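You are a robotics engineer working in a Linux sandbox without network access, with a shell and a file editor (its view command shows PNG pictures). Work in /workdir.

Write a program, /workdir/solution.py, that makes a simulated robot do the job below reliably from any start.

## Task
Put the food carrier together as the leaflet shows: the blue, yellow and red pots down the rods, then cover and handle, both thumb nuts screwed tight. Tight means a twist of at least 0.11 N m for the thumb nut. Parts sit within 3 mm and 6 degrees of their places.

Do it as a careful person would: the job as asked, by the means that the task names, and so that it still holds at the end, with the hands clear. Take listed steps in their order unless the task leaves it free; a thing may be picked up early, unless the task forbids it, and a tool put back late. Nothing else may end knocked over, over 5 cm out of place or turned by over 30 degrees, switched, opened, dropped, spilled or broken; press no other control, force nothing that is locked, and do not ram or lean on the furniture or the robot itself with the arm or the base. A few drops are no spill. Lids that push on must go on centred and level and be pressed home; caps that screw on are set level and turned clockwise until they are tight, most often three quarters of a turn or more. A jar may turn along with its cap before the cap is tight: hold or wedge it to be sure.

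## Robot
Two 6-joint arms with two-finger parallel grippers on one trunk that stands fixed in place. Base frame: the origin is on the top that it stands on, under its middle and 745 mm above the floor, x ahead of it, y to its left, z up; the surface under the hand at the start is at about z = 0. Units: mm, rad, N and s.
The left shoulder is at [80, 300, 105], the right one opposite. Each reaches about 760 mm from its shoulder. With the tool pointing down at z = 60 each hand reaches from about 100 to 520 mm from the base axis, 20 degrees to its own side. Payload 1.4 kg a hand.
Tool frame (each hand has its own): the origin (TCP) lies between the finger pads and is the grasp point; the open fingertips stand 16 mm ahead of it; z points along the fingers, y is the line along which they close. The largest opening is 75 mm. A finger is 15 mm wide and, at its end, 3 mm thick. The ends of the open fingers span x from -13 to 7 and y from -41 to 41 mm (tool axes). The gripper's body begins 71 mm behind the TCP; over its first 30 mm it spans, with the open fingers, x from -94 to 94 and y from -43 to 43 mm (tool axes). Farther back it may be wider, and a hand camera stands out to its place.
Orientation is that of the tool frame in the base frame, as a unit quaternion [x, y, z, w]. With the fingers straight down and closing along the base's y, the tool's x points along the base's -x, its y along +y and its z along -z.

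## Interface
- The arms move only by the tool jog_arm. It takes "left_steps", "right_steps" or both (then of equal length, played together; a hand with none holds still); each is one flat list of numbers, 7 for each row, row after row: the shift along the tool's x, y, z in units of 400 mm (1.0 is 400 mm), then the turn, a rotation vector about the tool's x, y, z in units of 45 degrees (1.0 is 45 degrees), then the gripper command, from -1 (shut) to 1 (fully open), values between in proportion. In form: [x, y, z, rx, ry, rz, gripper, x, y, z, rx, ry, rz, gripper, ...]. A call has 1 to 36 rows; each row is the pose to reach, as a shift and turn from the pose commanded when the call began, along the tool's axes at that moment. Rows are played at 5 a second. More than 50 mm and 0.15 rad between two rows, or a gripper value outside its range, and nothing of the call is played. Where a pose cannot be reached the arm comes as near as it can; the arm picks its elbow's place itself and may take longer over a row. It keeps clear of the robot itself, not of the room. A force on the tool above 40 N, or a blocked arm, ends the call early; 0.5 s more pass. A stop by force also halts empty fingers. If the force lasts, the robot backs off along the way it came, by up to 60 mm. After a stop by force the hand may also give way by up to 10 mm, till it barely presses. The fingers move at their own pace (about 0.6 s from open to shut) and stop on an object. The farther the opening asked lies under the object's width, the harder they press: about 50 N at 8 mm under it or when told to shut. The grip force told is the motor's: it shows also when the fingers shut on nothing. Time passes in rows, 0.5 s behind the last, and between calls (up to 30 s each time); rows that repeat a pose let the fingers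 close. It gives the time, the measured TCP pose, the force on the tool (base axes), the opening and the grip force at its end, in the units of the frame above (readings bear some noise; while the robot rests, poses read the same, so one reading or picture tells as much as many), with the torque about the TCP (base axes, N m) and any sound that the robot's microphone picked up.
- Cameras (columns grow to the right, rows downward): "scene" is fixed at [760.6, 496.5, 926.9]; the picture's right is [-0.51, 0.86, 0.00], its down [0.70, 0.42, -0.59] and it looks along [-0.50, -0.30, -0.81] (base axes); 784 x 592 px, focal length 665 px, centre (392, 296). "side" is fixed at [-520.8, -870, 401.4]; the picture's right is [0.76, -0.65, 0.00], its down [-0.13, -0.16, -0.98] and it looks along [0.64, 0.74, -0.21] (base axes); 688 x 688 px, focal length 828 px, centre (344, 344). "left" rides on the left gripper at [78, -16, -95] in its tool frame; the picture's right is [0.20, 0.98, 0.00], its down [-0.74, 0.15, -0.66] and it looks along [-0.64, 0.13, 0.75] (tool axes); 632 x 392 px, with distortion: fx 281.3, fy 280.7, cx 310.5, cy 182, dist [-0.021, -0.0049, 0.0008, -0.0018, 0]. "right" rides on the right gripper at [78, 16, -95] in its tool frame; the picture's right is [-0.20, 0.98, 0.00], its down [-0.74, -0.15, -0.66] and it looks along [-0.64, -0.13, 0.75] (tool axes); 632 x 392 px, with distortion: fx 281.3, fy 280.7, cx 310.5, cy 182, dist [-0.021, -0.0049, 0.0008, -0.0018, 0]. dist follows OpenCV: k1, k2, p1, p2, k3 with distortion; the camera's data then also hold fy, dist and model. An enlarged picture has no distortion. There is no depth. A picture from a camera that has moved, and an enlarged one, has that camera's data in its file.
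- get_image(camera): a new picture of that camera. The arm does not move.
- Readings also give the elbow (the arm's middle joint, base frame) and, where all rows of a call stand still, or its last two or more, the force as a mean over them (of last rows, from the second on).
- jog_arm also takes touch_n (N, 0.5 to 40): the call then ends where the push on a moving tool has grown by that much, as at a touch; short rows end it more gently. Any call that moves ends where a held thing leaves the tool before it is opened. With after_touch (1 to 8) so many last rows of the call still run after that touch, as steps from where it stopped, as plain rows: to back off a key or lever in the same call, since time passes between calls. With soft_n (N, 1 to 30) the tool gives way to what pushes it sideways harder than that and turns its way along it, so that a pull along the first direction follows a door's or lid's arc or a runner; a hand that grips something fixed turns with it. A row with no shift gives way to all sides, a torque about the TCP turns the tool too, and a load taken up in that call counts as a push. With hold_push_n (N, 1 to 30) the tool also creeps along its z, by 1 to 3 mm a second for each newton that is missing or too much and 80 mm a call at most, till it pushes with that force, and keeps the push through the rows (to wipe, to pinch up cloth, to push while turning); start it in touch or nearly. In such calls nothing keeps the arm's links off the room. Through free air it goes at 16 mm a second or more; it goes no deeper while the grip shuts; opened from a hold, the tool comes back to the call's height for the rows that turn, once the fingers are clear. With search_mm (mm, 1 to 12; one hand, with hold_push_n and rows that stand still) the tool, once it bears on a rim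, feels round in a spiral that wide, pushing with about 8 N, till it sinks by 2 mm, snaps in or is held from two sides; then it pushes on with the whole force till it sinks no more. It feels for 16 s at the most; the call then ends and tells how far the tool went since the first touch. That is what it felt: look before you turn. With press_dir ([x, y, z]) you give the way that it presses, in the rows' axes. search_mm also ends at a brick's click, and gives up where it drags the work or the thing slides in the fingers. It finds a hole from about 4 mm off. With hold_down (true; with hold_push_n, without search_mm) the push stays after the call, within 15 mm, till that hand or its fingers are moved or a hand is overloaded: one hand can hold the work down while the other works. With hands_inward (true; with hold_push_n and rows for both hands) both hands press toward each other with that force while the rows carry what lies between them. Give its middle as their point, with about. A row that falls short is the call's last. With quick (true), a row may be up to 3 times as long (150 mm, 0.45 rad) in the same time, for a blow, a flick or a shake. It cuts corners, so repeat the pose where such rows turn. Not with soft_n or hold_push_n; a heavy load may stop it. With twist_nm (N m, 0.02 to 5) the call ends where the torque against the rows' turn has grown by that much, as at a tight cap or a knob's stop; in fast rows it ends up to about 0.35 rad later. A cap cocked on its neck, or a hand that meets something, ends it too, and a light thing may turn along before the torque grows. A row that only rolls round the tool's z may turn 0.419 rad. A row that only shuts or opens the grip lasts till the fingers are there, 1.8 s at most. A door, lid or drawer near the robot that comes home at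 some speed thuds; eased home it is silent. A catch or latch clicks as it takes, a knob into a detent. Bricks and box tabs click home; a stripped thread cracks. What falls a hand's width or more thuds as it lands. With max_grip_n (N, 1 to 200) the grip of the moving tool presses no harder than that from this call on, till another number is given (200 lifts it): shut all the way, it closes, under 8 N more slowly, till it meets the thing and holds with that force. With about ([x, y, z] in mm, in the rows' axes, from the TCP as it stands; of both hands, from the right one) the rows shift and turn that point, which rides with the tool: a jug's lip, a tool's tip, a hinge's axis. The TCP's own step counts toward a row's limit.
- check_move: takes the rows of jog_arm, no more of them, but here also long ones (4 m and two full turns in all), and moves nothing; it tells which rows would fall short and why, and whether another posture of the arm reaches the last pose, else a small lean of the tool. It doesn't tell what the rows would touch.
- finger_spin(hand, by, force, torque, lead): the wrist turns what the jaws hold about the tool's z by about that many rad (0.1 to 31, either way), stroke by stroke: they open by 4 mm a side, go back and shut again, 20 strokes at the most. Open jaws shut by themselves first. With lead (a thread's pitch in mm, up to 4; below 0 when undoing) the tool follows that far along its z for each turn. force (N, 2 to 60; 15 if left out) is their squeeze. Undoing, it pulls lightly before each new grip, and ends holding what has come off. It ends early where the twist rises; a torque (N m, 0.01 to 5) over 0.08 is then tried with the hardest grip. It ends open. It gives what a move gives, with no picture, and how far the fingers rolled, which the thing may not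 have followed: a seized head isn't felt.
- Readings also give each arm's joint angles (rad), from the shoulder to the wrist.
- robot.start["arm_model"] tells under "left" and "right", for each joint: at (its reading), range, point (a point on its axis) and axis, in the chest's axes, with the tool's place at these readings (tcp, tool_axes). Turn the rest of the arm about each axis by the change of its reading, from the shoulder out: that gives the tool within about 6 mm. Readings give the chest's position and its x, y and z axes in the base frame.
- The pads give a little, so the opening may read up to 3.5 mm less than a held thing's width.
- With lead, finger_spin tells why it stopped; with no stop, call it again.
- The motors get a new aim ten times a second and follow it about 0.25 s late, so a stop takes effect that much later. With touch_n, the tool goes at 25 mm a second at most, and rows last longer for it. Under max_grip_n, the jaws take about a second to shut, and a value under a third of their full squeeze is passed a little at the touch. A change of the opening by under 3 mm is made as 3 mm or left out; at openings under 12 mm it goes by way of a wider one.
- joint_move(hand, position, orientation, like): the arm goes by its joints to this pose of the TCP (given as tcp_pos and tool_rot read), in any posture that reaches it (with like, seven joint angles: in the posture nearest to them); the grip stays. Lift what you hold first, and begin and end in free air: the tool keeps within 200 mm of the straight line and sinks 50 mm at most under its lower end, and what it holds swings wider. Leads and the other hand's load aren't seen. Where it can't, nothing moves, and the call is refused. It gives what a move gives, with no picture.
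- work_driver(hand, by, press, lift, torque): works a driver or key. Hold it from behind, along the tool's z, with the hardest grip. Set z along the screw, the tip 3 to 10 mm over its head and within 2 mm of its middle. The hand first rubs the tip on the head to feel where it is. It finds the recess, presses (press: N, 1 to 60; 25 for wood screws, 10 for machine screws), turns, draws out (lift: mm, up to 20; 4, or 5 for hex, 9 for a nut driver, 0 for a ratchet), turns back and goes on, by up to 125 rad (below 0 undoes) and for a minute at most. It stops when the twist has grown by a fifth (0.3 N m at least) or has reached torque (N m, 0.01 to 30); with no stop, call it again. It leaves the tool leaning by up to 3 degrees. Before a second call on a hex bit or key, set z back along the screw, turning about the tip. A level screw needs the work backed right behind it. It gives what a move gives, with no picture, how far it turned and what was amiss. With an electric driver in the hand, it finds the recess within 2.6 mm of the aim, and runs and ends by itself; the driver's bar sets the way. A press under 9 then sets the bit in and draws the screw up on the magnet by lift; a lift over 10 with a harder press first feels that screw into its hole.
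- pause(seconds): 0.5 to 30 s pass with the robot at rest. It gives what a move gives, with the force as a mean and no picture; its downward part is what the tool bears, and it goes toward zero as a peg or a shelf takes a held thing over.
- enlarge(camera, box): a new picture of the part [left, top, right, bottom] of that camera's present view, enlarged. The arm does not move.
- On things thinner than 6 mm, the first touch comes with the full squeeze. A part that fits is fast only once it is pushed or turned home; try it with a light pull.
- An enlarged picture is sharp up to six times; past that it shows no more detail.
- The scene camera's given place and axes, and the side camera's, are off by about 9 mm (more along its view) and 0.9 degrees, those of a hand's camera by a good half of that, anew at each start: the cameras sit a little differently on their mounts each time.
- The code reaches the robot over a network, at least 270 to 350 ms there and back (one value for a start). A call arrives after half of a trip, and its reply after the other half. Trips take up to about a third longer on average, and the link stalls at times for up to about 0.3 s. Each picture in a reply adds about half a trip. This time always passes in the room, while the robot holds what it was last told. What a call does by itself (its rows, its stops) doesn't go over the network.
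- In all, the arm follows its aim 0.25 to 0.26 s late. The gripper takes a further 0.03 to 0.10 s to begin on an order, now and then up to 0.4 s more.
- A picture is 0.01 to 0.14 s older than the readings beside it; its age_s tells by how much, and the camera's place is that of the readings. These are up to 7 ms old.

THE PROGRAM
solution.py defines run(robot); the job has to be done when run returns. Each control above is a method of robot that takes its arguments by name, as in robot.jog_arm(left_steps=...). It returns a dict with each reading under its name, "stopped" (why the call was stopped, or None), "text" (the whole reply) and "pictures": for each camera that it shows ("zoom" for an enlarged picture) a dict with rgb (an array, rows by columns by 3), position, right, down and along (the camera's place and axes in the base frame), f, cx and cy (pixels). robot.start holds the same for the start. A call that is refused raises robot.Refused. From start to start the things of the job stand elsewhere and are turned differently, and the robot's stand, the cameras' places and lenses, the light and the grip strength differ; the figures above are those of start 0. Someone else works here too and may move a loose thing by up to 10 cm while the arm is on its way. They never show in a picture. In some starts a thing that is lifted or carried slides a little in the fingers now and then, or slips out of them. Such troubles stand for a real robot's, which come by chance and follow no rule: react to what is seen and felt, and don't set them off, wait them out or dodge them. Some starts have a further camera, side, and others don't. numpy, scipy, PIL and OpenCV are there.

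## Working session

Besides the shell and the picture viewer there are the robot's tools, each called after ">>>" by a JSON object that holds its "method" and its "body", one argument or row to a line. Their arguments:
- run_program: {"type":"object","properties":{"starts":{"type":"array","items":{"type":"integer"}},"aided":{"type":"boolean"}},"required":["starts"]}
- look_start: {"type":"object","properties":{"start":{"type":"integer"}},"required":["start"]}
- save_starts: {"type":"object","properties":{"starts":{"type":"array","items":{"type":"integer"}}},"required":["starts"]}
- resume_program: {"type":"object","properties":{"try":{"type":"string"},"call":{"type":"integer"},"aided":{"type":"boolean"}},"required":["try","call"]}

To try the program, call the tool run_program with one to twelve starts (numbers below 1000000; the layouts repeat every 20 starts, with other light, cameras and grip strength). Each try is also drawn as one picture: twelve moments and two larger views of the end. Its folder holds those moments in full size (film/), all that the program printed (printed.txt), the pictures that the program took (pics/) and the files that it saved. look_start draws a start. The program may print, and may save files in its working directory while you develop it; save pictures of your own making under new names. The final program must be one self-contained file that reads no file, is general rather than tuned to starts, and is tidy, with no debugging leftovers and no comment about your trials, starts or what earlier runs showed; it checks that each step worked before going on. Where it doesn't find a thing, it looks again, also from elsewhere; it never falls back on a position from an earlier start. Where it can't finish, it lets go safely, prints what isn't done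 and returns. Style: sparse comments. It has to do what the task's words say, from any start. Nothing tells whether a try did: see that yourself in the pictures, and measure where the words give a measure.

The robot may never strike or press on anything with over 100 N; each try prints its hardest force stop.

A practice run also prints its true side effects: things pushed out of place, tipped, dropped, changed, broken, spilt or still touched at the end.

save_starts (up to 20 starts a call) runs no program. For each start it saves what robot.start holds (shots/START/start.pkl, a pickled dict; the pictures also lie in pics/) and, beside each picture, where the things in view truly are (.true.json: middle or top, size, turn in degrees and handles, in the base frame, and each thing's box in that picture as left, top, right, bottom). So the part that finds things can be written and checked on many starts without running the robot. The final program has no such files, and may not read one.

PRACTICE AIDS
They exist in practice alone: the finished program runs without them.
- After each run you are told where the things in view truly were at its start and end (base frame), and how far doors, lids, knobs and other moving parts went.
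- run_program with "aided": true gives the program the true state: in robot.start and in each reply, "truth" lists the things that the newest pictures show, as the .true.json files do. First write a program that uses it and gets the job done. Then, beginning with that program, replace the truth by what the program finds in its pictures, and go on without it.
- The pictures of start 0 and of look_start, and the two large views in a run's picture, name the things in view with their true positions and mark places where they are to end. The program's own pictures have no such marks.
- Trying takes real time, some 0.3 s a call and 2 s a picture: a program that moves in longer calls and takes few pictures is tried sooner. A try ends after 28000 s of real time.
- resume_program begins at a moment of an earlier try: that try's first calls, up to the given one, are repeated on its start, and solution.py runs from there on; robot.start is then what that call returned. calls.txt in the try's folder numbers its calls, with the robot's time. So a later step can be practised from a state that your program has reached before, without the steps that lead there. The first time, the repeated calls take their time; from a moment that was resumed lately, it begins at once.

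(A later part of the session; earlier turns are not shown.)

```bash
cd /workdir && cat build.sh && ls && wc -l src/*
```

```text
#!/bin/sh
# build.sh [extra files]: solution.py = src/*.py + extras
cd /workdir; cat src/*.py "$@" > solution.py; python3 -m py_compile solution.py
__pycache__
build.sh
old
pics
runs
shots
solution.py
src
start0
tmp
  150 src/a_base.py
  348 src/b_see.py
  190 src/c_parts.py
  299 src/d_belief.py
  268 src/e_cell.py
  204 src/f_find.py
  222 src/g_hold.py
  148 src/h_mount.py
  170 src/i_screw.py
   34 src/j_run.py
 2033 total
```

```bash
cd /workdir && cat src/a_base.py src/b_see.py
```

```text
import contextlib
import functools
import itertools
import math

import cv2
import numpy as np
from scipy import ndimage
from scipy.linalg import block_diag
from scipy.spatial import ConvexHull
from scipy.spatial.distance import cdist
from scipy.spatial.transform import Rotation

UP = np.array([0.0, 0.0, 1.0])
SIDE = {"left": 1, "right": -1}
OTHER = {"left": "right", "right": "left"}
JOINT_LOW = np.array([-2.583, -1.535, 0.035, -1.535, -1.535, -2.059])
JOINT_HIGH = np.array([2.583, 2.059, 3.054, 1.535, 1.535, 2.059])


# ---------------------------------------------------------------- geometry

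def turn(v):
    return cv2.Rodrigues(np.asarray(v, float))[0]


def rotvec(R):
    return Rotation.from_matrix(R).as_rotvec()


def rx(a):
    c, s = math.cos(a), math.sin(a)
    return np.array([[1, 0, 0], [0, c, -s], [0, s, c]])


def ry(a):
    c, s = math.cos(a), math.sin(a)
    return np.array([[c, 0, s], [0, 1, 0], [-s, 0, c]])


def rz(a):
    c, s = math.cos(a), math.sin(a)
    return np.array([[c, -s, 0], [s, c, 0], [0, 0, 1]])


def pose(p=(0, 0, 0), R=None):
    T = np.eye(4)
    T[:3, 3] = p
    if R is not None:
        T[:3, :3] = R
    return T


def inv(T):
    return pose(-T[:3, :3].T @ T[:3, 3], T[:3, :3].T)


def at(T, p):
    return np.asarray(p, float) @ T[:3, :3].T + T[:3, 3]


def shifted(T, d):
    return pose(T[:3, 3] + d, T[:3, :3])


def turned(T, v, about):
    R = turn(v)
    return pose(about + R @ (T[:3, 3] - about), R @ T[:3, :3])


def blend(A, B, t):
    R = A[:3, :3] @ turn(t * rotvec(A[:3, :3].T @ B[:3, :3]))
    return pose(A[:3, 3] + t * (B[:3, 3] - A[:3, 3]), R)


def gap(A, B):
    return norm(A[:3, 3] - B[:3, 3]), norm(rotvec(A[:3, :3].T @ B[:3, :3]))


def carry(r):
    """Turns a small shift and turn about a point into the same motion about the point r beyond it."""
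    M = np.eye(6)
    M[:3, 3:] = np.cross(r, np.eye(3))
    return M


def norm(v):
    return float(np.linalg.norm(v))


def unit(v):
    return np.asarray(v, float) / norm(v)


def wrap(a, period=2 * math.pi):
    return (a + period / 2) % period - period / 2


def degrees(*span):
    return np.radians(np.arange(*span))


def yaw_of(T):
    return math.atan2(T[1, 0], T[0, 0])


def tilt_of(T):
    return math.acos(max(-1.0, min(1.0, T[2, 2])))


# -------------------------------------------------------------- kinematics
# Joints: base yaw, shoulder, elbow, wrist pitch, wrist yaw, roll; the same signs for both arms.

def links(hand, q):
    frames = [pose([60, 300 * SIDE[hand], 105], rz(q[0]))]
    for offset, R in (([20, 0, 0], ry(q[1])), ([0, 0, 264], ry(q[2])), ([-60, 0, 245], ry(q[3])),
                      ([0, 0, 74.1], rx(q[4])), ([0, 0, 0], rz(q[5])), ([44, 0, 166.25], None)):
        frames.append(frames[-1] @ pose(offset, R))
    return frames


def forward(hand, q):
    return links(hand, q)[-1]


def inverse(hand, T):
    """Joint angles for a tool pose, regardless of their limits; None beyond the arm's length."""
    w = at(T, [-44, 0, -166.25]) - [60, 300 * SIDE[hand], 105]
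    q0 = math.atan2(w[1], w[0])
    M = rz(-q0) @ T[:3, :3]
    q4 = -math.asin(max(-1.0, min(1.0, M[1, 2])))
    pitch = math.atan2(M[0, 2], M[2, 2]) % (2 * math.pi)
    q5 = math.atan2(M[1, 0], M[1, 1])
    r = math.hypot(w[0], w[1]) - 20 - 74.1 * math.sin(pitch)
    h = w[2] - 74.1 * math.cos(pitch)
    fore = math.hypot(60, 245)
    c = (r * r + h * h - 264 ** 2 - fore ** 2) / (2 * 264 * fore)
    if abs(c) > 1:
        return None
    bend = math.acos(c)
    q1 = math.atan2(r, h) - math.atan2(fore * math.sin(bend), 264 + fore * c)
    q2 = bend + math.atan2(60, 245)
    return np.array([q0, q1, q2, wrap(pitch - q1 - q2), q4, q5])


def slack(q):
    """How far a posture is from the nearest joint limit or from a stretched elbow."""
    if q is None:
        return -1.0
    return float(min((q - JOINT_LOW).min(), (JOINT_HIGH - q).min(), q[2] - 0.55))


# ------------------------------------------------------------------ vision
# Parts are found by fitting the outlines of their models to colour edges.

ANY, DARK, LIGHT, GREY = range(4)
NEAR, FAR = -1, 1
GOOD = 0.6


def hull(points, grow=0.0):
    planes = np.unique(ConvexHull(np.asarray(points, float)).equations.round(5), axis=0)
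    planes[:, 3] -= grow
    return planes


def drum(x, r, z0, z1, sides=12):
    a = np.arange(sides) * 2 * math.pi / sides
    return [(x + r * math.cos(t), r * math.sin(t), z) for t in a for z in (z0, z1)]


def brick(xs, ys, zs):
    return [(x, y, z) for x in xs for y in ys for z in zs]


class Shape:
    """A model: outline samples, solids that hide things, upright posts to steer clear of, balls that fill it."""

    def __init__(self, posts=(), balls=(), rough=0.0):
        # Columns: centre, tangent, inward, tube radius, weight, look of the inner side, only on which side.
        self.rows = np.zeros((0, 13))
        self.rough = rough
        # If it is round but for its lugs, how far out they begin.
        self.lugs = math.inf
        self.solids = []
        self.posts = np.array(posts, float)
        self.balls = np.array(balls, float)
        # The ways it can lie on a top, upright first: its pose there and the turns that look different.
        self.rests = [(np.eye(4), degrees(0, 180, 5))]

    @property
    def size(self):
        return norm(np.ptp(self.rows[:, :3], axis=0))

    def add(self, centres, tangents, inward, radius, weight, look, only=0):
        n = len(centres)
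        cols = [centres, np.broadcast_to(tangents, (n, 3)), np.broadcast_to(inward, (n, 3)),
                np.tile([radius, weight, look, only], (n, 1))]
        self.rows = np.vstack([self.rows, np.hstack(cols)])

    def ring(self, x, z, r, n, weight=1.0, look=ANY, tube=0.0, facing=0.0, span=math.pi, only=0):
        a = facing + span * ((np.arange(n) + 0.5) * 2 / n - 1)
        out = np.c_[np.cos(a), np.sin(a), 0 * a]
        for radius in ((tube, -tube) if tube and not only else (tube,)):
            self.add([x, 0, z] + r * out, np.cross(UP, out), -out, radius, weight, look, only)

    def line(self, a, b, n, weight=1.0, look=ANY, tube=0.0, inward=(0, 0, 0)):
        a, b = np.array(a, float), np.array(b, float)
        centres = a + np.outer((np.arange(n) + 0.5) / n, b - a)
        for radius in ((tube, -tube) if tube else (0.0,)):
            self.add(centres, unit(b - a), inward, radius, weight, look)

    def solid(self, points, grow=-0.4):
        self.solids.append(hull(points, grow))

    def blocks(self, T):
        return [(T, planes) for planes in self.solids]

    def outline(self, eye):
        """Points, tangents and inward directions of the outline as seen from eye (own frame), and which are in sight."""
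        c, t, inward, radius = self.rows[:, :3], self.rows[:, 3:6], self.rows[:, 6:9], self.rows[:, 9:10]
        v = eye - c
        v -= t * (v * t).sum(1, keepdims=True)
        d = np.linalg.norm(v, axis=1, keepdims=True) + 1e-9
        v /= d
        s = np.minimum(np.abs(radius) / d, 1.0)
        side = np.cross(t, v) * np.sign(radius)
        P = c + np.abs(radius) * (side * np.sqrt(1 - s * s) + v * s)
        seen = self.rows[:, 12] * ((eye - P) * inward).sum(1) >= 0
        return P, t, np.where(radius != 0, -side, inward), seen & ~hidden(P, eye, self.blocks(np.eye(4)))


def spread(xy, z, tilt, yaw):
    return np.diag(np.square([xy, xy, z, tilt, tilt, yaw]))


def nudge(T, d):
    return pose(T[:3, 3] + d[:3], turn(d[3:]) @ T[:3, :3])


def drift(T, start):
    return np.r_[T[:3, 3] - start[:3, 3], rotvec(T[:3, :3] @ start[:3, :3].T)]


def camera_pose(pic):
    u, _, vt = np.linalg.svd(np.c_[pic["right"], pic["down"], pic["along"]])
    return pose(pic["position"], u @ vt)


def colour_planes(rgb, blur):
    r, g, b = cv2.split(cv2.GaussianBlur(rgb.astype(np.float32), (0, 0), blur))
    return cv2.merge([(r + g + b) / 3, 1.1 * (r - b), 1.1 * (g - (r + b) / 2)])


def sample(image, uv):
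    uv = uv.astype(np.float32)
    return cv2.remap(image, uv[..., 0], uv[..., 1], cv2.INTER_LINEAR, borderMode=cv2.BORDER_REPLICATE)


class Lens:
    """A pinhole camera at pose T."""

    def __init__(self, pic):
        self.T = camera_pose(pic)
        self.f = np.array([pic["f"], pic.get("fy", pic["f"])], float)
        self.c = np.array([pic["cx"], pic["cy"]], float) - 0.5
        self.size = np.array(np.shape(pic["rgb"])[1::-1])

    def project(self, X):
        x = at(inv(self.T), X)
        z = np.maximum(x[..., 2:], 1.0)
        return x[..., :2] / z * self.f + self.c, z[..., 0]

    def shows(self, X, border=3):
        uv, depth = self.project(X)
        return (depth > 20) & (uv > border).all(-1) & (uv < self.size - 1 - border).all(-1)


class View(Lens):
    """An undistorted picture; blocks are convex solids that hide things in it."""

    def __init__(self, pic):
        super().__init__(pic)
        self.blocks = []
        self.rgb = np.asarray(pic["rgb"])
        self.image = colour_planes(self.rgb, 0.8)
        self.grain = float(np.median(np.linalg.norm(self.image[::4, 2:] - self.image[::4, :-2], axis=-1))) / 2


def hidden(X, eye, blocks):
    out = np.zeros(len(X), bool)
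    for T, planes in blocks:
        back = inv(T)
        start = at(back, X) @ planes[:, :3].T + planes[:, 3]
        end = planes[:, :3] @ at(back, eye) + planes[:, 3]
        t = start / np.where(start == end, 1e-9, start - end)
        enter = np.where(start > 0, np.where(end > 0, 2.0, t), 0.0).max(1)
        leave = np.where((start <= 0) & (end > 0), t, 1.0).min(1)
        out |= enter < leave
    return out


class Trace:
    """The visible outline of a shape at pose T in a view, and the edges found across it."""

    def __init__(self, view, shape, T):
        self.view, self.shape, self.T = view, shape, T
        eye = view.T[:3, 3]
        rows = shape.rows
        P, t, inward, keep = shape.outline(at(inv(T), eye))
        X, R = at(T, P), T[:3, :3]
        uv, depth = view.project(X)
        along = view.project(X + 0.1 * t @ R.T)[0] - uv
        length = np.linalg.norm(along, axis=1) + 1e-9
        along /= length[:, None]
        normal = np.c_[along[:, 1], -along[:, 0]]
        normal[((view.project(X + 0.1 * inward @ R.T)[0] - uv) * normal).sum(1) > 0] *= -1
        scale = view.f[0] / depth
        squash = np.minimum(length / (0.1 * scale), 1.0)
        keep &= squash > 0.2
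        whole = rows[keep, 10].sum()
        keep &= view.shows(X)
        keep[keep] = ~hidden(X[keep], eye, view.blocks)
        self.share = rows[keep, 10].sum() / (whole + 1e-9)
        lug = np.abs(rows[:, 0]) > shape.lugs
        keep &= ~lug | (rows[keep & lug, 10].sum() > 15)
        self.lug = lug[keep]
        self.P, self.uv, self.along, self.normal = P[keep], uv[keep], along[keep], normal[keep]
        self.scale = scale[keep]
        self.weight = rows[keep, 10] * squash[keep]
        self.look = rows[keep, 11]
        self.match = np.zeros(len(self.P))

    def response(self, grad, level, grain):
        """Edge strength from the colour change going outward, by the look that the inner side should have."""
        look = self.look.reshape((-1,) + (1,) * (grad.ndim - 2))
        size = np.sqrt(np.maximum((grad * grad).sum(-1) - 2.5 * grain * grain, 0))
        light = grad[..., 0]
        warmer = grad[..., 1] - light * level[..., 1] / (level[..., 0] + 5)
        size = np.select([look == DARK, look == LIGHT, look == GREY],
                         [np.where(light > 0, size, 0.25 * size), np.where(light < 0, size, 0.25 * size),
                          np.where(warmer > 0, size, 0.5 * size)], size)
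        return size / (level[..., 0] + 25)

    def find_edges(self, reach):
        """Keeps the strongest few edges within reach (mm) of every sample."""
        reach = max(3.0, reach * np.median(self.scale))
        stride = max(1.0, reach / 36)
        across = stride * np.arange(-int(reach / stride) - 2, int(reach / stride) + 3)
        uv = self.uv[:, None] + across[None, :, None] * self.normal[:, None]
        profile = sum(sample(self.view.image, uv + k * self.along[:, None]) for k in (-1.5, 0, 1.5)) / 3
        s = self.response((profile[:, 2:] - profile[:, :-2]) / 2, profile[:, 1:-1], self.view.grain)
        a, b, c = s[:, :-2], s[:, 1:-1], s[:, 2:]
        peak = np.where((b > a) & (b >= c), b, 0.0)
        offset = across[2:-2] + stride * np.clip(0.5 * (a - c) / np.minimum(a - 2 * b + c, -1e-9), -0.5, 0.5)
        best = np.argsort(-peak, axis=1)[:, :4]
        self.offset = np.take_along_axis(offset, best, 1)
        strength = np.take_along_axis(peak, best, 1)
        self.strength = strength ** 2 / (strength ** 2 + 0.025 ** 2) * np.sqrt(strength / (strength[:, :1] + 1e-9))

    def terms(self, blur):
        """Residuals (px), weights and gradients by the pose, edges being assigned within blur (mm)."""
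        view = self.view
        X = at(self.T, self.P)
        uv, depth = view.project(X)
        miss = ((uv - self.uv) * self.normal).sum(1)[:, None] - self.offset
        sigma = np.hypot(math.hypot(blur, self.shape.rough) * self.scale, 0.7)
        p = self.strength * np.exp(-0.5 * (miss / sigma[:, None]) ** 2)
        total = p.sum(1) + 1e-9
        self.match = total / (total + 0.15)
        a = np.c_[self.normal * view.f, -(self.normal * (uv - view.c)).sum(1)] / depth[:, None] @ view.T[:3, :3].T
        noise = np.hypot(0.25 * self.scale, 0.8)
        return (p * miss).sum(1) / total, self.weight * self.match / noise ** 2, np.c_[a, np.cross(X - self.T[:3, 3], a)]

    def matched(self, which=slice(None)):
        return float((self.weight * self.match)[which].sum() / (self.weight[which].sum() + 2.0))

    def quality(self):
        return min(self.matched(), self.matched(self.lug) + 0.15 if self.lug.any() else 1)

    def whole(self):
        """Whether enough is in sight to tell the turn about the shape's axis."""
        return self.shape.lugs == math.inf or self.lug.any()

    def worth(self):
        return self.quality() + 0.04 * self.whole() - 0.003 * self.surprise ** 2

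    def shifts(self, reach, count):
        """The few shifts (px), up to reach, at which the outline matches the picture best."""
        step = max(1.0, reach / 22, 0.5 * np.median(self.scale))
        level = cv2.GaussianBlur(self.view.image, (0, 0), 0.6 * step)
        n = int(reach / step) + 1
        grid = step * np.stack(np.meshgrid(*[np.arange(-n, n + 1)] * 2), -1)
        uv = self.uv[:, None] + grid.reshape(1, -1, 2)
        y, x, base = (sample(im, uv) for im in (*np.gradient(level, axis=(0, 1)), level))
        across = self.response(x * self.normal[:, :1, None] + y * self.normal[:, 1:, None], base, 0.0)
        askew = np.linalg.norm(x * self.along[:, :1, None] + y * self.along[:, 1:, None], axis=-1)
        s = np.maximum(across - 1.5 * askew / (base[..., 0] + 25), 0) * (0.5 + 0.5 * step)
        return [grid[k] for k in peaks((self.weight @ (s / (s + 0.04))).reshape(grid.shape[:2]), count)]


def peaks(score, count, apart=5):
    found = np.argwhere(score == ndimage.maximum_filter(score, apart))
    return [tuple(k) for k in found[np.argsort(-score[tuple(found.T)])][:count]]


def fit(view, shape, T, prior, cov, reach):
    """Moves the shape from T onto edges up to reach (mm) away, under a Gaussian prior; returns the last trace."""
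    info = np.linalg.inv(cov)
    for r in [reach] + [r for r in (6.0, 3.0, 1.5) if r < reach * 0.7] + [0.8]:
        trace = Trace(view, shape, T)
        trace.cov, trace.surprise = cov, 0.0
        if len(trace.P) < 12:
            break
        trace.find_edges(1.5 * r)
        for blur in r * np.array([0.6, 0.5, 0.42, 0.35, 0.3, 0.25, 0.25]):
            miss, w, J = trace.terms(blur)
            w = w / (1 + blur * blur)
            H = info + J.T @ (J * w[:, None])
            trace.T = T = nudge(T, -np.linalg.solve(H, info @ drift(T, prior) + J.T @ (w * miss)))
        d = drift(T, prior)
        trace.cov, trace.surprise = np.linalg.inv(H), math.sqrt(d @ info @ d)
    return trace


def respun(trace, prior, cov):
    """Tries a round shape at other turns about its axis if its lugs do not match."""
    axis = trace.T[:3, 2]
    span = min(3 * math.sqrt(axis @ cov[3:, 3:] @ axis), math.pi / 2)
    if trace.shape.lugs == math.inf or span < 0.04 or trace.matched(~trace.lug) < GOOD or trace.matched(trace.lug) > GOOD:
        return trace
    others = [fit(trace.view, trace.shape, trace.T @ pose(R=rz(a)), prior, cov, 4.0)
              for a in np.linspace(-span, span, 2 + int(span / 0.05))]
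    return max([trace] + [t for t in others if t.matched(t.lug) > GOOD], key=Trace.worth)


def lock(view, shape, T, cov):
    """The best fit of a shape that is expected at T with that covariance."""
    first = Trace(view, shape, T)
    if len(first.P) < 12:
        return fit(view, shape, T, T, cov, 1.0)
    middle = at(T, first.P).mean(0)
    lever = view.T[:3, :2].T @ carry(middle - T[:3, 3])[:3]
    sideways = lever @ cov @ lever.T
    wander = 3 * math.sqrt(np.linalg.eigvalsh(sideways)[-1])
    twist = 2.5 * math.sqrt(np.linalg.eigvalsh(cov[3:, 3:])[-1]) * np.linalg.norm(np.ptp(first.P, axis=0)) / 2
    scale = np.median(first.scale)
    steps, reach = [np.zeros(6)], min(wander + twist, 8.0)
    if wander > 2.5:
        steps = [cov @ lever.T @ np.linalg.solve(sideways, shift / scale) for shift in first.shifts(wander * scale, 3)]
        reach = np.clip(twist, 2.5, 8.0)
    fits = [fit(view, shape, nudge(T, d), T, cov, max(reach, 1.5)) for d in steps]
    if twist > 4 and max(t.matched() for t in fits) < 0.72:
        steps = np.random.default_rng(0).multivariate_normal(np.zeros(6), 1.5 * cov, 12)
        fits += [fit(view, shape, nudge(T, d), T, cov, 5.0) for d in steps]
    return respun(max(fits, key=lambda t: t.matched() - 0.003 * t.surprise ** 2), T, cov)


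def candidates(view, shape, rest, yaws, middle, extent, count):
    """Likely poses of a shape that lies as in rest, turned by one of the yaws, within extent (x, y) of a point."""
    eye, step = view.T[:3, 3], float(np.clip(max(extent) / 150, shape.size / 105, max(2.0, shape.size / 105)))
    half, plane, stamps = int(0.5 * shape.size / step) + 12, None, []
    for yaw in yaws:
        T = pose(middle, rz(yaw)) @ rest
        P, t, _, keep = shape.outline(at(inv(T), eye))
        X = at(T, np.stack([P[keep], P[keep] + 0.1 * t[keep]]))
        weight = shape.rows[keep, 10]
        if plane is None:
            level = np.abs(X[1, :, 2] - X[0, :, 2]) < 0.07
            plane = np.median(np.repeat(X[0, :, 2], np.round(10 * weight * level).astype(int)))
        on_plane = (eye + (X - eye) * (plane - eye[2]) / (X[..., 2:] - eye[2]) - middle)[..., :2]
        cells = np.round(on_plane[0] / step + half).astype(int)
        weight = weight * (np.abs(X[0, :, 2] - plane) < 4.5 * (eye[2] - plane) / max(extent)) * (np.abs(cells - half) <= half).all(1)
        angle = 2 * np.arctan2(*(on_plane[1] - on_plane[0]).T[::-1])
        stamps.append(np.zeros((2 * half + 1, 2 * half + 1, 2), np.float32))
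        np.add.at(stamps[-1], tuple(np.clip(cells, 0, 2 * half).T[::-1]), (weight * [np.cos(angle), np.sin(angle)]).T / (weight.sum() + 1))
    xs, ys = (c + step * np.arange(-half - int(e / step), half + int(e / step) + 1) for c, e in zip(middle, extent))
    X = np.stack(np.broadcast_arrays(xs[None], ys[:, None], plane), -1)
    uv, depth = view.project(X)
    seen = view.shows(X)
    if not seen.any():
        return []
    flat = sample(colour_planes(view.rgb, max(0.6, 0.35 * step * view.f[0] / np.median(depth[seen]))), uv)
    gy, gx = np.gradient(flat, axis=(0, 1))
    power = (gx * gx + gy * gy).sum(-1) + (0.035 * (flat[..., 0] + 25)) ** 2
    field = np.dstack([seen * g.sum(-1) / power for g in (gy * gy - gx * gx, -2 * gx * gy)]).astype(np.float32)
    field = cv2.GaussianBlur(field, (0, 0), max(0.7, 1.0 / step))
    scores = np.array([cv2.matchTemplate(field, stamp, cv2.TM_CCORR) for stamp in stamps])
    best = scores.argmax(0)
    return [pose([xs[j + half], ys[i + half], middle[2]], rz(yaws[best[i, j]])) @ rest
            for i, j in peaks(scores.max(0), count, int(22 / step))]


def colour(trace, points):
    """The median colour of those points of a fitted shape that are in sight; black if there are too few."""
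    view, X = trace.view, at(trace.T, points)
    X = X[view.shows(X) & ~hidden(X, view.T[:3, 3], trace.shape.blocks(trace.T) + view.blocks)]
    return np.median(sample(view.rgb, view.project(X)[0][None])[0], 0) + 3.0 if len(X) > 2 else np.ones(3)
```

```bash
cd /workdir && cat src/c_parts.py src/d_belief.py
```

```text
# ------------------------------------------------------------ part models
# Each in its own frame: z up from its underside, x along the line of the two rods.

PITCH = 72.0
ROD_TOP = 153.0
THREAD_LEAD = 1.0
TRAY_FLOOR = 5.0
TRAY_RIM = 12.0
TRAY_HALF = np.array([145.0, 155.0])


def add_lugs(s, z0, z1):
    s.lugs = 62.0
    for k, facing in ((1, 0.0), (-1, math.pi)):
        x = k * PITCH
        s.ring(x, z1, 8.5, 18, 1.0, GREY, facing=facing, span=2.3)
        s.ring(x, z1, 3.9, 12)
        s.ring(x, z0, 8.5, 14, 0.4, facing=facing, span=2.3)
        s.line((x, 0, z0), (x, 0, z1), 4, 0.5, tube=8.5)
        s.solid(drum(x, 8.5, z0, z1))


def round_posts(radius, top, lug_top):
    return [(0, 0, top, radius)] + [(k * PITCH, 0, lug_top, 8.5) for k in (1, -1)]


def round_balls(z, r, lug_z):
    return ([(x, y, z, r) for x, y, _ in drum(0, 61 - r, 0, 0, 10)[::2] + [(0, 0, 0)]]
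            + [(k * PITCH, 0, lug_z, 10) for k in (1, -1)])


def pot_shape():
    s = Shape(round_posts(61, 43, 39.3), round_balls(21, 25, 33))
    s.ring(0, 42.0, 59.27, 90, 0.8, DARK, tube=0.98)
    s.line((0, 0, 6), (0, 0, 38), 10, 0.6, tube=59.95)
    s.ring(0, 4.6, 59.95, 70, 0.4)
    add_lugs(s, 27.3, 39.3)
    s.solid(drum(0, 60, 4.2, 40.6, 24))
    return s


def cover_shape():
    s = Shape(round_posts(61, 9, 14.1) + [(0, 0, 29, 12)], round_balls(10, 16, 10))
    s.ring(0, 9.0, 60.25, 100, 1.0, LIGHT)
    add_lugs(s, 6.1, 14.1)
    s.line((0, 0, 17), (0, 0, 26), 4, 1.0, DARK, tube=11.7)
    s.ring(0, 26.3, 9.1, 24, 1.0, DARK, tube=2.6, only=FAR)
    s.ring(0, 16.0, 11.7, 20, 0.3, DARK)
    s.ring(0, 9.0, 8.6, 16, 0.5, DARK)
    s.solid(drum(0, 60, 4, 9, 24))
    s.solid(drum(0, 11.5, 16, 26.3, 16) + drum(0, 9, 28, 29, 16))
    s.solid(drum(0, 8.6, 8, 18))
    for k in (1, -1):
        s.solid(brick((k * 56, k * 64), (-5, 5), (6, 13)), 0.5)
    return s


def handle_shape():
    posts = [(k * 33.5, y, 54, 2.5) for k in (1, -1) for y in (-9, -4.5, 0, 4.5, 9)]
    posts += [(x, 0, 54, 8.5) for x in (-24, -12, 0, 12, 24)] + [(x, 0, 4, 11.8) for x in (-72, -60, -46, 46, 60, 72)]
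    s = Shape(posts, [(x, 0, 6, 13) for x in (-72, -54, -36, 36, 54, 72)] + [(x, 0, 40, 18) for x in (-25, 0, 25)])
    for k, facing in ((1, 0.0), (-1, math.pi)):
        x, outer, inner = k * PITCH, k * 34.7, k * 32.2
        s.ring(x, 4, 11.8, 16, 1.0, GREY, facing=facing, span=math.pi / 2)
        s.ring(x, 0, 11.8, 16, 0.3, facing=facing, span=math.pi / 2)
        s.ring(x, 4, 3.85, 12)
        for j in (1, -1):
            s.line((outer, j * 11, 4), (x, j * 11, 4), 10, 1.0, GREY, inward=(0, -j, 0))
            for side in (outer, inner):
                s.line((side, j * 11, 4), (side, j * 11, 54), 12, 0.5)
        for side in (outer, inner):
            s.line((side, -11, 54), (side, 11, 54), 8, 0.7)
        s.solid(brick((inner, outer), (-11, 11), (0, 54)))
        s.solid(brick((inner,), (-11, 11), (0, 4)) + drum(x, 11.3, 0, 4))
    s.line((-30, 0, 45.2), (30, 0, 45.2), 18, 1.0, tube=8.2)
    s.solid([(z, y, 45.2 + x) for x, y, z in drum(0, 8.2, -33, 33)])
    s.rests.append((pose([0, 27, 11.4], rx(math.pi / 2)), degrees(0, 360, 5)))
    return s


def frame_shape():
    s = Shape(round_posts(58, 6, 6) + [(k * PITCH, 0, ROD_TOP, 3) for k in (1, -1)])
    for facing in (math.pi / 2, -math.pi / 2):
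        s.ring(0, 6, 57.95, 45, 1.0, GREY, facing=facing, span=1.4)
        s.ring(0, 0, 57.95, 45, 0.25, facing=facing, span=1.4)
    for k in (1, -1):
        x = k * PITCH
        for j in (1, -1):
            s.line((k * 58, j * 9, 5.5), (k * 81, j * 9, 5.5), 7, 1.0, GREY, inward=(0, -j, 0))
        s.line((k * 81, -9, 5.5), (k * 81, 9, 5.5), 6, 1.0, GREY, inward=(-k, 0, 0))
        s.line((x, 0, 8), (x, 0, 138), 34, 0.6, tube=2.92)
        s.line((x, 0, 138), (x, 0, 151), 7, 1.5, tube=2.84)
        s.ring(x, ROD_TOP, 2.0, 10, 1.2)
        s.solid(drum(x, 2.6, 4, 151, 8) + drum(x, 1.7, 152, 152.7, 8), -0.2)
    s.solid(drum(0, 58, 0, 6, 24))
    s.solid(brick((-81, 81), (-9, 9), (0, 5.5)))
    return s


def nut_shape():
    s = Shape([(0, 0, 16, 13)], [(0, 0, 9, 14)], 0.3)
    s.ring(0, 16, 3.2, 12, 2.5, DARK)
    for z, inward in ((16, -1), (5, 1)):
        s.ring(0, z + inward, 12.0, 30, tube=1.0)
        s.ring(0, z, 12.2, 24, only=NEAR)
    s.line((0, 0, 6), (0, 0, 15), 6, tube=13.1)
    for z in (0, 5):
        s.ring(0, z, 7.5, 20, 2.5, only=NEAR)
    s.ring(0, 0, 4.1, 12)
    s.line((0, 0, 0.5), (0, 0, 4.5), 3, tube=7.5)
    s.solid(drum(0, 13.1, 6, 15, 24) + drum(0, 12.2, 5, 16, 24), -0.2)
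    s.solid(drum(0, 7.5, 0, 6, 16), -0.25)
    s.rests = [(np.eye(4), [0.0]), (pose([-10.5, 0, 13], ry(math.pi / 2)), degrees(0, 360, 10)),
               (pose([0, 0, 16], ry(math.pi)), [0.0])]
    return s


def tray_shape():
    s = Shape()
    for k, (out, along) in enumerate([TRAY_HALF, TRAY_HALF[::-1]] * 2):
        R = rz(k * math.pi / 2)
        s.line(R @ [out, 20 - along, 7], R @ [out, along - 20, 7], 40, 1.0, LIGHT, inward=-R[:, 0])
    s.rests = [(np.eye(4), degrees(0, 180, 2))]
    return s


POT, COVER, HANDLE, FRAME = pot_shape(), cover_shape(), handle_shape(), frame_shape()
NUT, TRAY = nut_shape(), tray_shape()


def joined(parts):
    """The frame and the parts that sit on it as one shape."""
    s = Shape(FRAME.posts, rough=0.5)
    for part in parts:
        s.rows = np.vstack([s.rows, part.shape.rows + part.seat * np.eye(13)[2]])
        s.solids += [planes - np.outer(planes[:, 2], [0, 0, 0, part.seat]) for planes in part.shape.solids]
        s.lugs = min(s.lugs, part.shape.lugs)
    return s


def fingertip_shape(opening):
    """The open fingers as the hand's own camera sees them, in the tool frame."""
    back = ((12, 2.85), (5, 4.1), (-3, 5.55), (-10, 6.8), (-15, 8.4), (-20, 10.55), (-26, 13.1))
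    far = ((12, -7.3), (5, -13.6), (0, -17.7), (-10, -24.5), (-22, -32.9))
    s = Shape()
    for k in (1, -1):
        y = k * opening / 2
        for (z0, t0), (z1, t1) in zip(back, back[1:]):
            s.line((7.25, y + k * t0, z0), (7.25, y + k * t1, z1), 5, 1.0, DARK, inward=(0, -k, 0))
        for (z0, x0), (z1, x1) in zip(far, far[1:]):
            s.line((x0, y, z0), (x1, y, z1), 6, 1.0, DARK, inward=(0, k, 0))
        s.line((7, y + k * 0.5, 15.3), (7, y + k * 2, 15.3), 3, 3.0, DARK, inward=(0, 0, -1))
        s.solid([(x, y + k * t, z) for z, end, thick in ((12, -3, 1.5), (0, -12, 3.5), (-26, -30, 9))
                 for x in (end, 4.5) for t in (0.6, thick)], -0.5)
    return s


# Sections of a finger: z, x of its far edge, thickness. Its near edge is at x = 8.
FINGER = np.array([(16, -6, 2.5), (0, -22, 5.5), (-12, -35, 8), (-25, -50, 13), (-50, -90, 21), (-62, -97, 24)])


@functools.lru_cache(maxsize=None)
def hand_solids(side, opening):
    fingers = [[(x, k * (opening / 2 + y), z) for z, far, thick in part for x in (far, 8) for y in (0, thick)]
               for k in (1, -1) for part in (FINGER[:3], FINGER[2:])]
    body = [brick((-94, 10), (-45, 45), (-100, -60)), drum(-44, 36, -200, -100)]
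    camera = [brick((10, 92), (-16 * side - 12, -16 * side + 12), (-116, -92))]
    return [hull(points, 1.0) for points in fingers + body + camera]


@functools.lru_cache(maxsize=None)
def hand_balls(side, opening):
    balls = []
    for z in (14.5, 11, 6, 0, -7, -15, -24, -34, -45, -55):
        far, thick = (np.interp(-z, -FINGER[:, 0], FINGER[:, k]) for k in (1, 2))
        r = thick / 2
        for x in np.linspace(far + r, 8 - r, 4):
            balls += [(x, k * (opening / 2 + r), z, r) for k in (1, -1)]
    balls += [(-44 + x, y, -84, 20) for x, y, _ in drum(0, 32, 0, 0, 10)[::2]]
    balls += [(-44, 0, -120, 40), (-44, 0, -166, 45)]
    balls += [(x, -16 * side * x / 80, -102, r) for x, r in ((20, 16), (42, 16), (62, 16), (80, 22))]
    return np.array(balls, float)


# Balls along the upper arm, the forearm and the wrist, each with the index of its link.
LINK_BALLS = ([(1, (0, 0, z), 45) for z in range(0, 265, 44)]
              + [(2, (-60, 0, z), 42) for z in range(45, 246, 40)] + [(3, (0, 0, 40), 42)])
LINK_SOLIDS = [(1, hull(drum(0, 42, -30, 295))), (2, hull(drum(-60, 40, 10, 275))), (3, hull(drum(0, 42, 0, 105)))]


# -------------------------------------------------------------- estimation

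class Belief:
    """One Gaussian over the errors of both arms, of the cameras and of the places of all parts."""

    def __init__(self):
        self.P = np.zeros((0, 0))
        self.members = []

    def enrol(self, member, cov):
        member.slot = slice(len(self.P), len(self.P) + len(cov))
        self.P = block_diag(self.P, cov)
        self.members.append(member)

    def relate(self, node, camera):
        """A node's pose, its derivative as the camera sees it, and its covariance in a picture."""
        (T, J), (C, K) = node.locate(), camera.locate()
        ray = T[:3, 3] - C[:3, 3]
        H = J - carry(ray) @ K
        scatter = spread(0.12, 0.12, node.blur, node.blur / 2)
        scatter[:3, :3] += node.blur ** 2 * np.outer(ray, ray)
        return T, H, H @ self.P @ H.T + scatter

    def update(self, node, camera, trace):
        T, H, cov = self.relate(node, camera)
        C = camera.T
        gain = self.P @ H.T @ np.linalg.inv(cov)
        self.P += gain @ (trace.cov - cov) @ gain.T
        self.P = (self.P + self.P.T) / 2
        step = gain @ drift(trace.T, T)
        wanted = H @ step
        for _ in range(2):
            for member in self.members:
                member.absorb(step[member.slot])
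            step = gain @ (wanted - drift(C @ inv(camera.T) @ node.T, T))


def both(T):
    return np.kron(np.eye(2), T[:3, :3])


class Node:
    """A frame whose pose in its parent (None: the base frame) is uncertain."""

    blur = 0.004

    def __init__(self, belief, parent, local, cov):
        self.belief, self.parent, self.local = belief, parent, local
        belief.enrol(self, cov)

    @property
    def T(self):
        return self.parent.T @ self.local if self.parent else self.local

    def anchor(self):
        return self.parent.locate() if self.parent else (np.eye(4), np.zeros((6, len(self.belief.P))))

    def locate(self):
        """The pose and its derivative by the belief's state."""
        A, J = self.anchor()
        T = A @ self.local
        J = carry(T[:3, 3] - A[:3, 3]) @ J
        J[:, self.slot] = both(A)
        return T, J

    def absorb(self, d):
        self.local = nudge(self.local, d)

    def attach(self, parent):
        T, J = self.locate()
        self.parent = parent
        A, K = self.anchor()
        change = np.eye(len(self.belief.P))
        change[self.slot] = both(A).T @ (J - carry(T[:3, 3] - A[:3, 3]) @ K)
        self.belief.P = change @ self.belief.P @ change.T
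        self.local = inv(A) @ T

    def loosen(self, cov):
        R = both(self.anchor()[0])
        self.belief.P[self.slot, self.slot] += R.T @ cov @ R

    def restart(self, parent, local, cov):
        self.parent, self.local = parent, local
        self.belief.P[self.slot] = self.belief.P[:, self.slot] = 0
        self.belief.P[self.slot, self.slot] = cov


class Part(Node):
    """A part with its weight (N) and its place in the frame: a height, and for a nut the rod's end (1 or -1)."""

    def __init__(self, belief, name, shape, weight, seat, end=0):
        super().__init__(belief, None, pose([360, 150, 0]), np.eye(6))
        self.name, self.shape, self.weight, self.seat, self.end = name, shape, weight, seat, end
        self.blur = 0.8 / shape.size
        self.floor = 0.0 if shape is FRAME else TRAY_FLOOR
        self.known = self.fallen = False
        self.tint = 0.0


# -------------------------------------------------------------------- arms

AXES = (2, 1, 1, 1, 0, 2)
FRICTION = np.radians([0.22, 0.52, 0.5, 0.65, 0.55, 0.42])
BACKLASH = np.radians([0.15, 0.03, 0.01, 0.03, 0.08, 0.03])
STIFFNESS = np.array([80, 80, 80, 10, 10, 10]) * 1000.0
OFFSET = np.radians([0.25, 0.3, 0.4, 1.8, 1.3, 1.8])
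WANDER = np.radians([0.06, 0.08, 0.06, 0.1, 0.1, 0.1])
FULL_OPENING = 75.0


class Trouble(Exception):
    """A step did not work out."""


class Arm:
    """An arm and, as a node, its tool. Postures are joint readings without the backlash."""

    blur = Node.blur

    def __init__(self, robot, belief, hand):
        self.robot, self.belief, self.hand = robot, belief, hand
        self.seat = pose([60, 300 * SIDE[hand], 0])
        self.base = Node(belief, None, self.seat @ pose(R=ry(-0.015)), spread(6, 3, 0.004, 0.003))
        self.errors = np.r_[0, 0.01, np.zeros(10)]
        belief.enrol(self, np.diag(np.r_[OFFSET, WANDER] ** 2))
        self.command = self.pose_in(robot.start)
        self.reading = inverse(hand, self.command)
        self.side, self.sag, self.friction = np.zeros(6), np.zeros(6), FRICTION
        self.q = self.reading.copy()
        self.opening = self.grip = min(robot.start[hand + "_finger_gap"], FULL_OPENING)
        self.load = None
        self.lens = Lens(robot.start["pictures"][hand])
        self.mount = inv(self.command) @ self.lens.T
        slop = both(self.mount) @ spread(3.5, 7, 0.007, 0.007) @ both(self.mount).T
        self.camera = Node(belief, self, self.mount, slop)

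    def pose_in(self, reply):
        return pose(reply[self.hand + "_tcp_pos"], Rotation.from_quat(reply[self.hand + "_tool_rot"]).as_matrix())

    def frames(self, q):
        lift = self.base.local @ inv(self.seat)
        return [lift @ T for T in links(self.hand, q + self.errors[:6] + self.errors[6:])]

    def tool(self, q):
        return self.frames(q)[-1]

    def solve(self, T):
        q = inverse(self.hand, self.seat @ inv(self.base.local) @ T)
        return None if q is None else q - self.errors[:6] - self.errors[6:]

    def jacobian(self, q, point):
        frames = self.frames(q)
        axes = np.array([T[:3, k] for T, k in zip(frames, AXES)])
        return np.hstack([np.cross(axes, [point - T[:3, 3] for T in frames[:6]]), axes]).T

    @property
    def T(self):
        return self.tool(self.q)

    def locate(self):
        T, (B, J) = self.T, self.base.locate()
        J = carry(T[:3, 3] - B[:3, 3]) @ J
        J[:, self.slot] = np.tile(self.jacobian(self.q, T[:3, 3]), 2)
        return T, J

    def absorb(self, d):
        self.errors = self.errors + d

    def follow(self, reading):
        self.side = np.clip(self.side + (reading - self.reading) / BACKLASH, -1, 1)
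        self.reading = reading
        q = reading - BACKLASH * self.side
        keep = math.exp(-norm(q - self.q) / 0.6)
        self.q = q
        P, wander = self.belief.P, slice(self.slot.start + 6, self.slot.stop)
        self.errors[6:] *= keep
        P[wander] *= keep
        P[:, wander] *= keep
        P[wander, wander] += np.diag(WANDER ** 2) * (1 - keep * keep)

    def loosen(self):
        wander = slice(self.slot.start + 6, self.slot.stop)
        self.belief.P[wander, wander] += np.diag((2 * WANDER) ** 2)

    def slip(self):
        """How far the load may have slid between the pads."""
        M = carry(self.load.T[:3, 3] - self.T[:3, 3]) @ both(self.T)
        return M @ np.diag(np.square([3, 1.2, 3, 0.035, 0.08, 0.035])) @ M.T

    def hear(self, reply):
        self.follow(inverse(self.hand, self.pose_in(reply)))
        self.opening = reply[self.hand + "_finger_gap"]
        self.reply = reply

    def droop(self, q):
        """What has to be added to a command for the soft joints to rest at q."""
        if not self.load:
            return self.sag
        centre = at(self.tool(q) @ self.load.local, self.load.shape.balls[:, :3].mean(0))
        return self.sag + self.load.weight * self.jacobian(q, centre)[2] / STIFFNESS

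    def lead(self, q):
        """How far each joint trails a moving command; the shoulder trails more the farther the arm reaches."""
        reach = norm((forward(self.hand, q) - self.seat)[:2, 3])
        return self.friction + [0, 2.2e-5 * (reach - 320), 0, 0, 0, 0]

    def send(self, commands, grip=None):
        """Sets the grip if one is given, then plays a row for each posture, and more where they lie too far apart."""
        poses = [self.command]
        if grip is not None:
            self.grip = grip
            poses *= 3
        for q in commands:
            A, B = poses[-1], forward(self.hand, np.clip(q, JOINT_LOW, JOINT_HIGH))
            n = 1 + int(max(gap(A, B)[0] / 46, gap(A, B)[1] / 0.14))
            poses += [blend(A, B, (k + 1) / n) for k in range(n)]
        for k in range(1, len(poses), 36):
            rows = []
            for T in poses[k:k + 36]:
                step = inv(self.command) @ T
                rows += [*step[:3, 3] / 400, *rotvec(step[:3, :3]) / (math.pi / 4), 2 * self.grip / FULL_OPENING - 1]
            try:
                reply = self.robot.jog_arm(**{self.hand + "_steps": [float(x) for x in rows]})
            except self.robot.Refused as refusal:
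                raise Trouble(f"a move was refused: {refusal}") from None
            self.command = T
            if reply["stopped"] or "out of reach" in reply["text"]:
                self.hear(reply)
                self.command = self.pose_in(reply) if reply["stopped"] else forward(self.hand, self.reading + self.droop(self.q))
                raise Trouble(f"the {self.hand} arm was {reply['stopped'] or 'out of reach'}")
        return reply

    def play(self, path, free=True, grip=None):
        """Moves through postures, leading each joint by its friction; a free move also teaches sag and friction."""
        commands, last, sense, side = [], self.q, np.zeros(6), self.side
        for q in path:
            sense = np.clip(sense + (q - last) / 0.002, -1, 1)
            side = np.where(np.abs(sense) > 0.5, np.sign(sense), side)
            commands.append(q + self.droop(q) + self.lead(q) * sense + BACKLASH * side)
            last = q
        reply = self.send(commands + [commands[-1], commands[-1] - 0.7 * self.lead(last) * sense], grip)
        turned_back = np.ptp([self.q] + list(path), axis=0) > np.abs(last - self.q) + 0.01
        self.side = np.where(turned_back, side, self.side)
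        self.reading = np.where(turned_back, inverse(self.hand, self.pose_in(reply)), self.reading)
        self.hear(reply)
        if free:
            short = np.clip(last - self.q, -0.02, 0.02) * (np.abs(sense) > 0.9)
            beyond = last - self.q - np.clip(last - self.q, -1.5 * self.lead(last), 1.5 * self.lead(last))
            self.sag = np.clip(self.sag + 0.25 * short + 0.5 * beyond, -0.06, 0.06)
            self.friction = np.clip(self.friction + 0.12 * short * sense, 0.4 * FRICTION, 2.2 * FRICTION)

    def pace(self, corners, step):
        """Rows along a polyline of postures, at most step (mm) apart, easing in and out."""
        corners = np.array(corners)
        tools = [forward(self.hand, q) for q in corners]
        lengths = [max(gap(A, B)[0], 330 * gap(A, B)[1], 350 * np.abs(p - q).max(), 1e-6)
                   for A, B, p, q in zip(tools, tools[1:], corners, corners[1:])]
        marks = np.r_[0, np.cumsum(lengths)]
        n = math.ceil(marks[-1] / step) + (2 if marks[-1] > 6 else 1)
        speed = np.minimum(1, np.minimum(np.arange(1, n + 1) / 2, np.arange(n, 0, -1) / 3))
        along = marks[-1] * np.cumsum(speed) / speed.sum()
        return list(np.stack([np.interp(along, marks, column) for column in corners.T], 1))

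    def sweep(self, A, B):
        """Postures along the straight line between two tool poses."""
        n = math.ceil(max(gap(A, B)[0] / 12, gap(A, B)[1] / 0.08, 1))
        postures = [self.solve(blend(A, B, (k + 1) / n)) for k in range(n)]
        if min(map(slack, postures)) < 0:
            raise Trouble(f"the {self.hand} arm cannot reach")
        return postures

    def glide(self, T, step=20.0, free=True, grip=None):
        self.play(self.pace([self.q] + self.sweep(self.T, T), step), free, grip)

    def settle(self, T, within, tries=4):
        for _ in range(tries):
            shift, angle = gap(self.T, T)
            if shift + 60 * angle < within:
                break
            self.glide(T, 10.0)

        self.hear(self.send([], opening))

    def blocks(self, q, opening):
        frames = self.frames(q)
        return ([(frames[-1], planes) for planes in hand_solids(SIDE[self.hand], round(opening))]
                + [(frames[k], planes) for k, planes in LINK_SOLIDS])

    def balls(self, q, opening):
        """Balls (centre, radius) that fill the hand, and those that fill the links."""
        frames, hand = self.frames(q), hand_balls(SIDE[self.hand], round(opening))
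        return placed(frames[-1], hand), np.array([(*at(frames[k], p), r) for k, p, r in LINK_BALLS])


def placed(T, balls):
    return np.c_[at(T, balls[:, :3]), balls[:, 3]]
```

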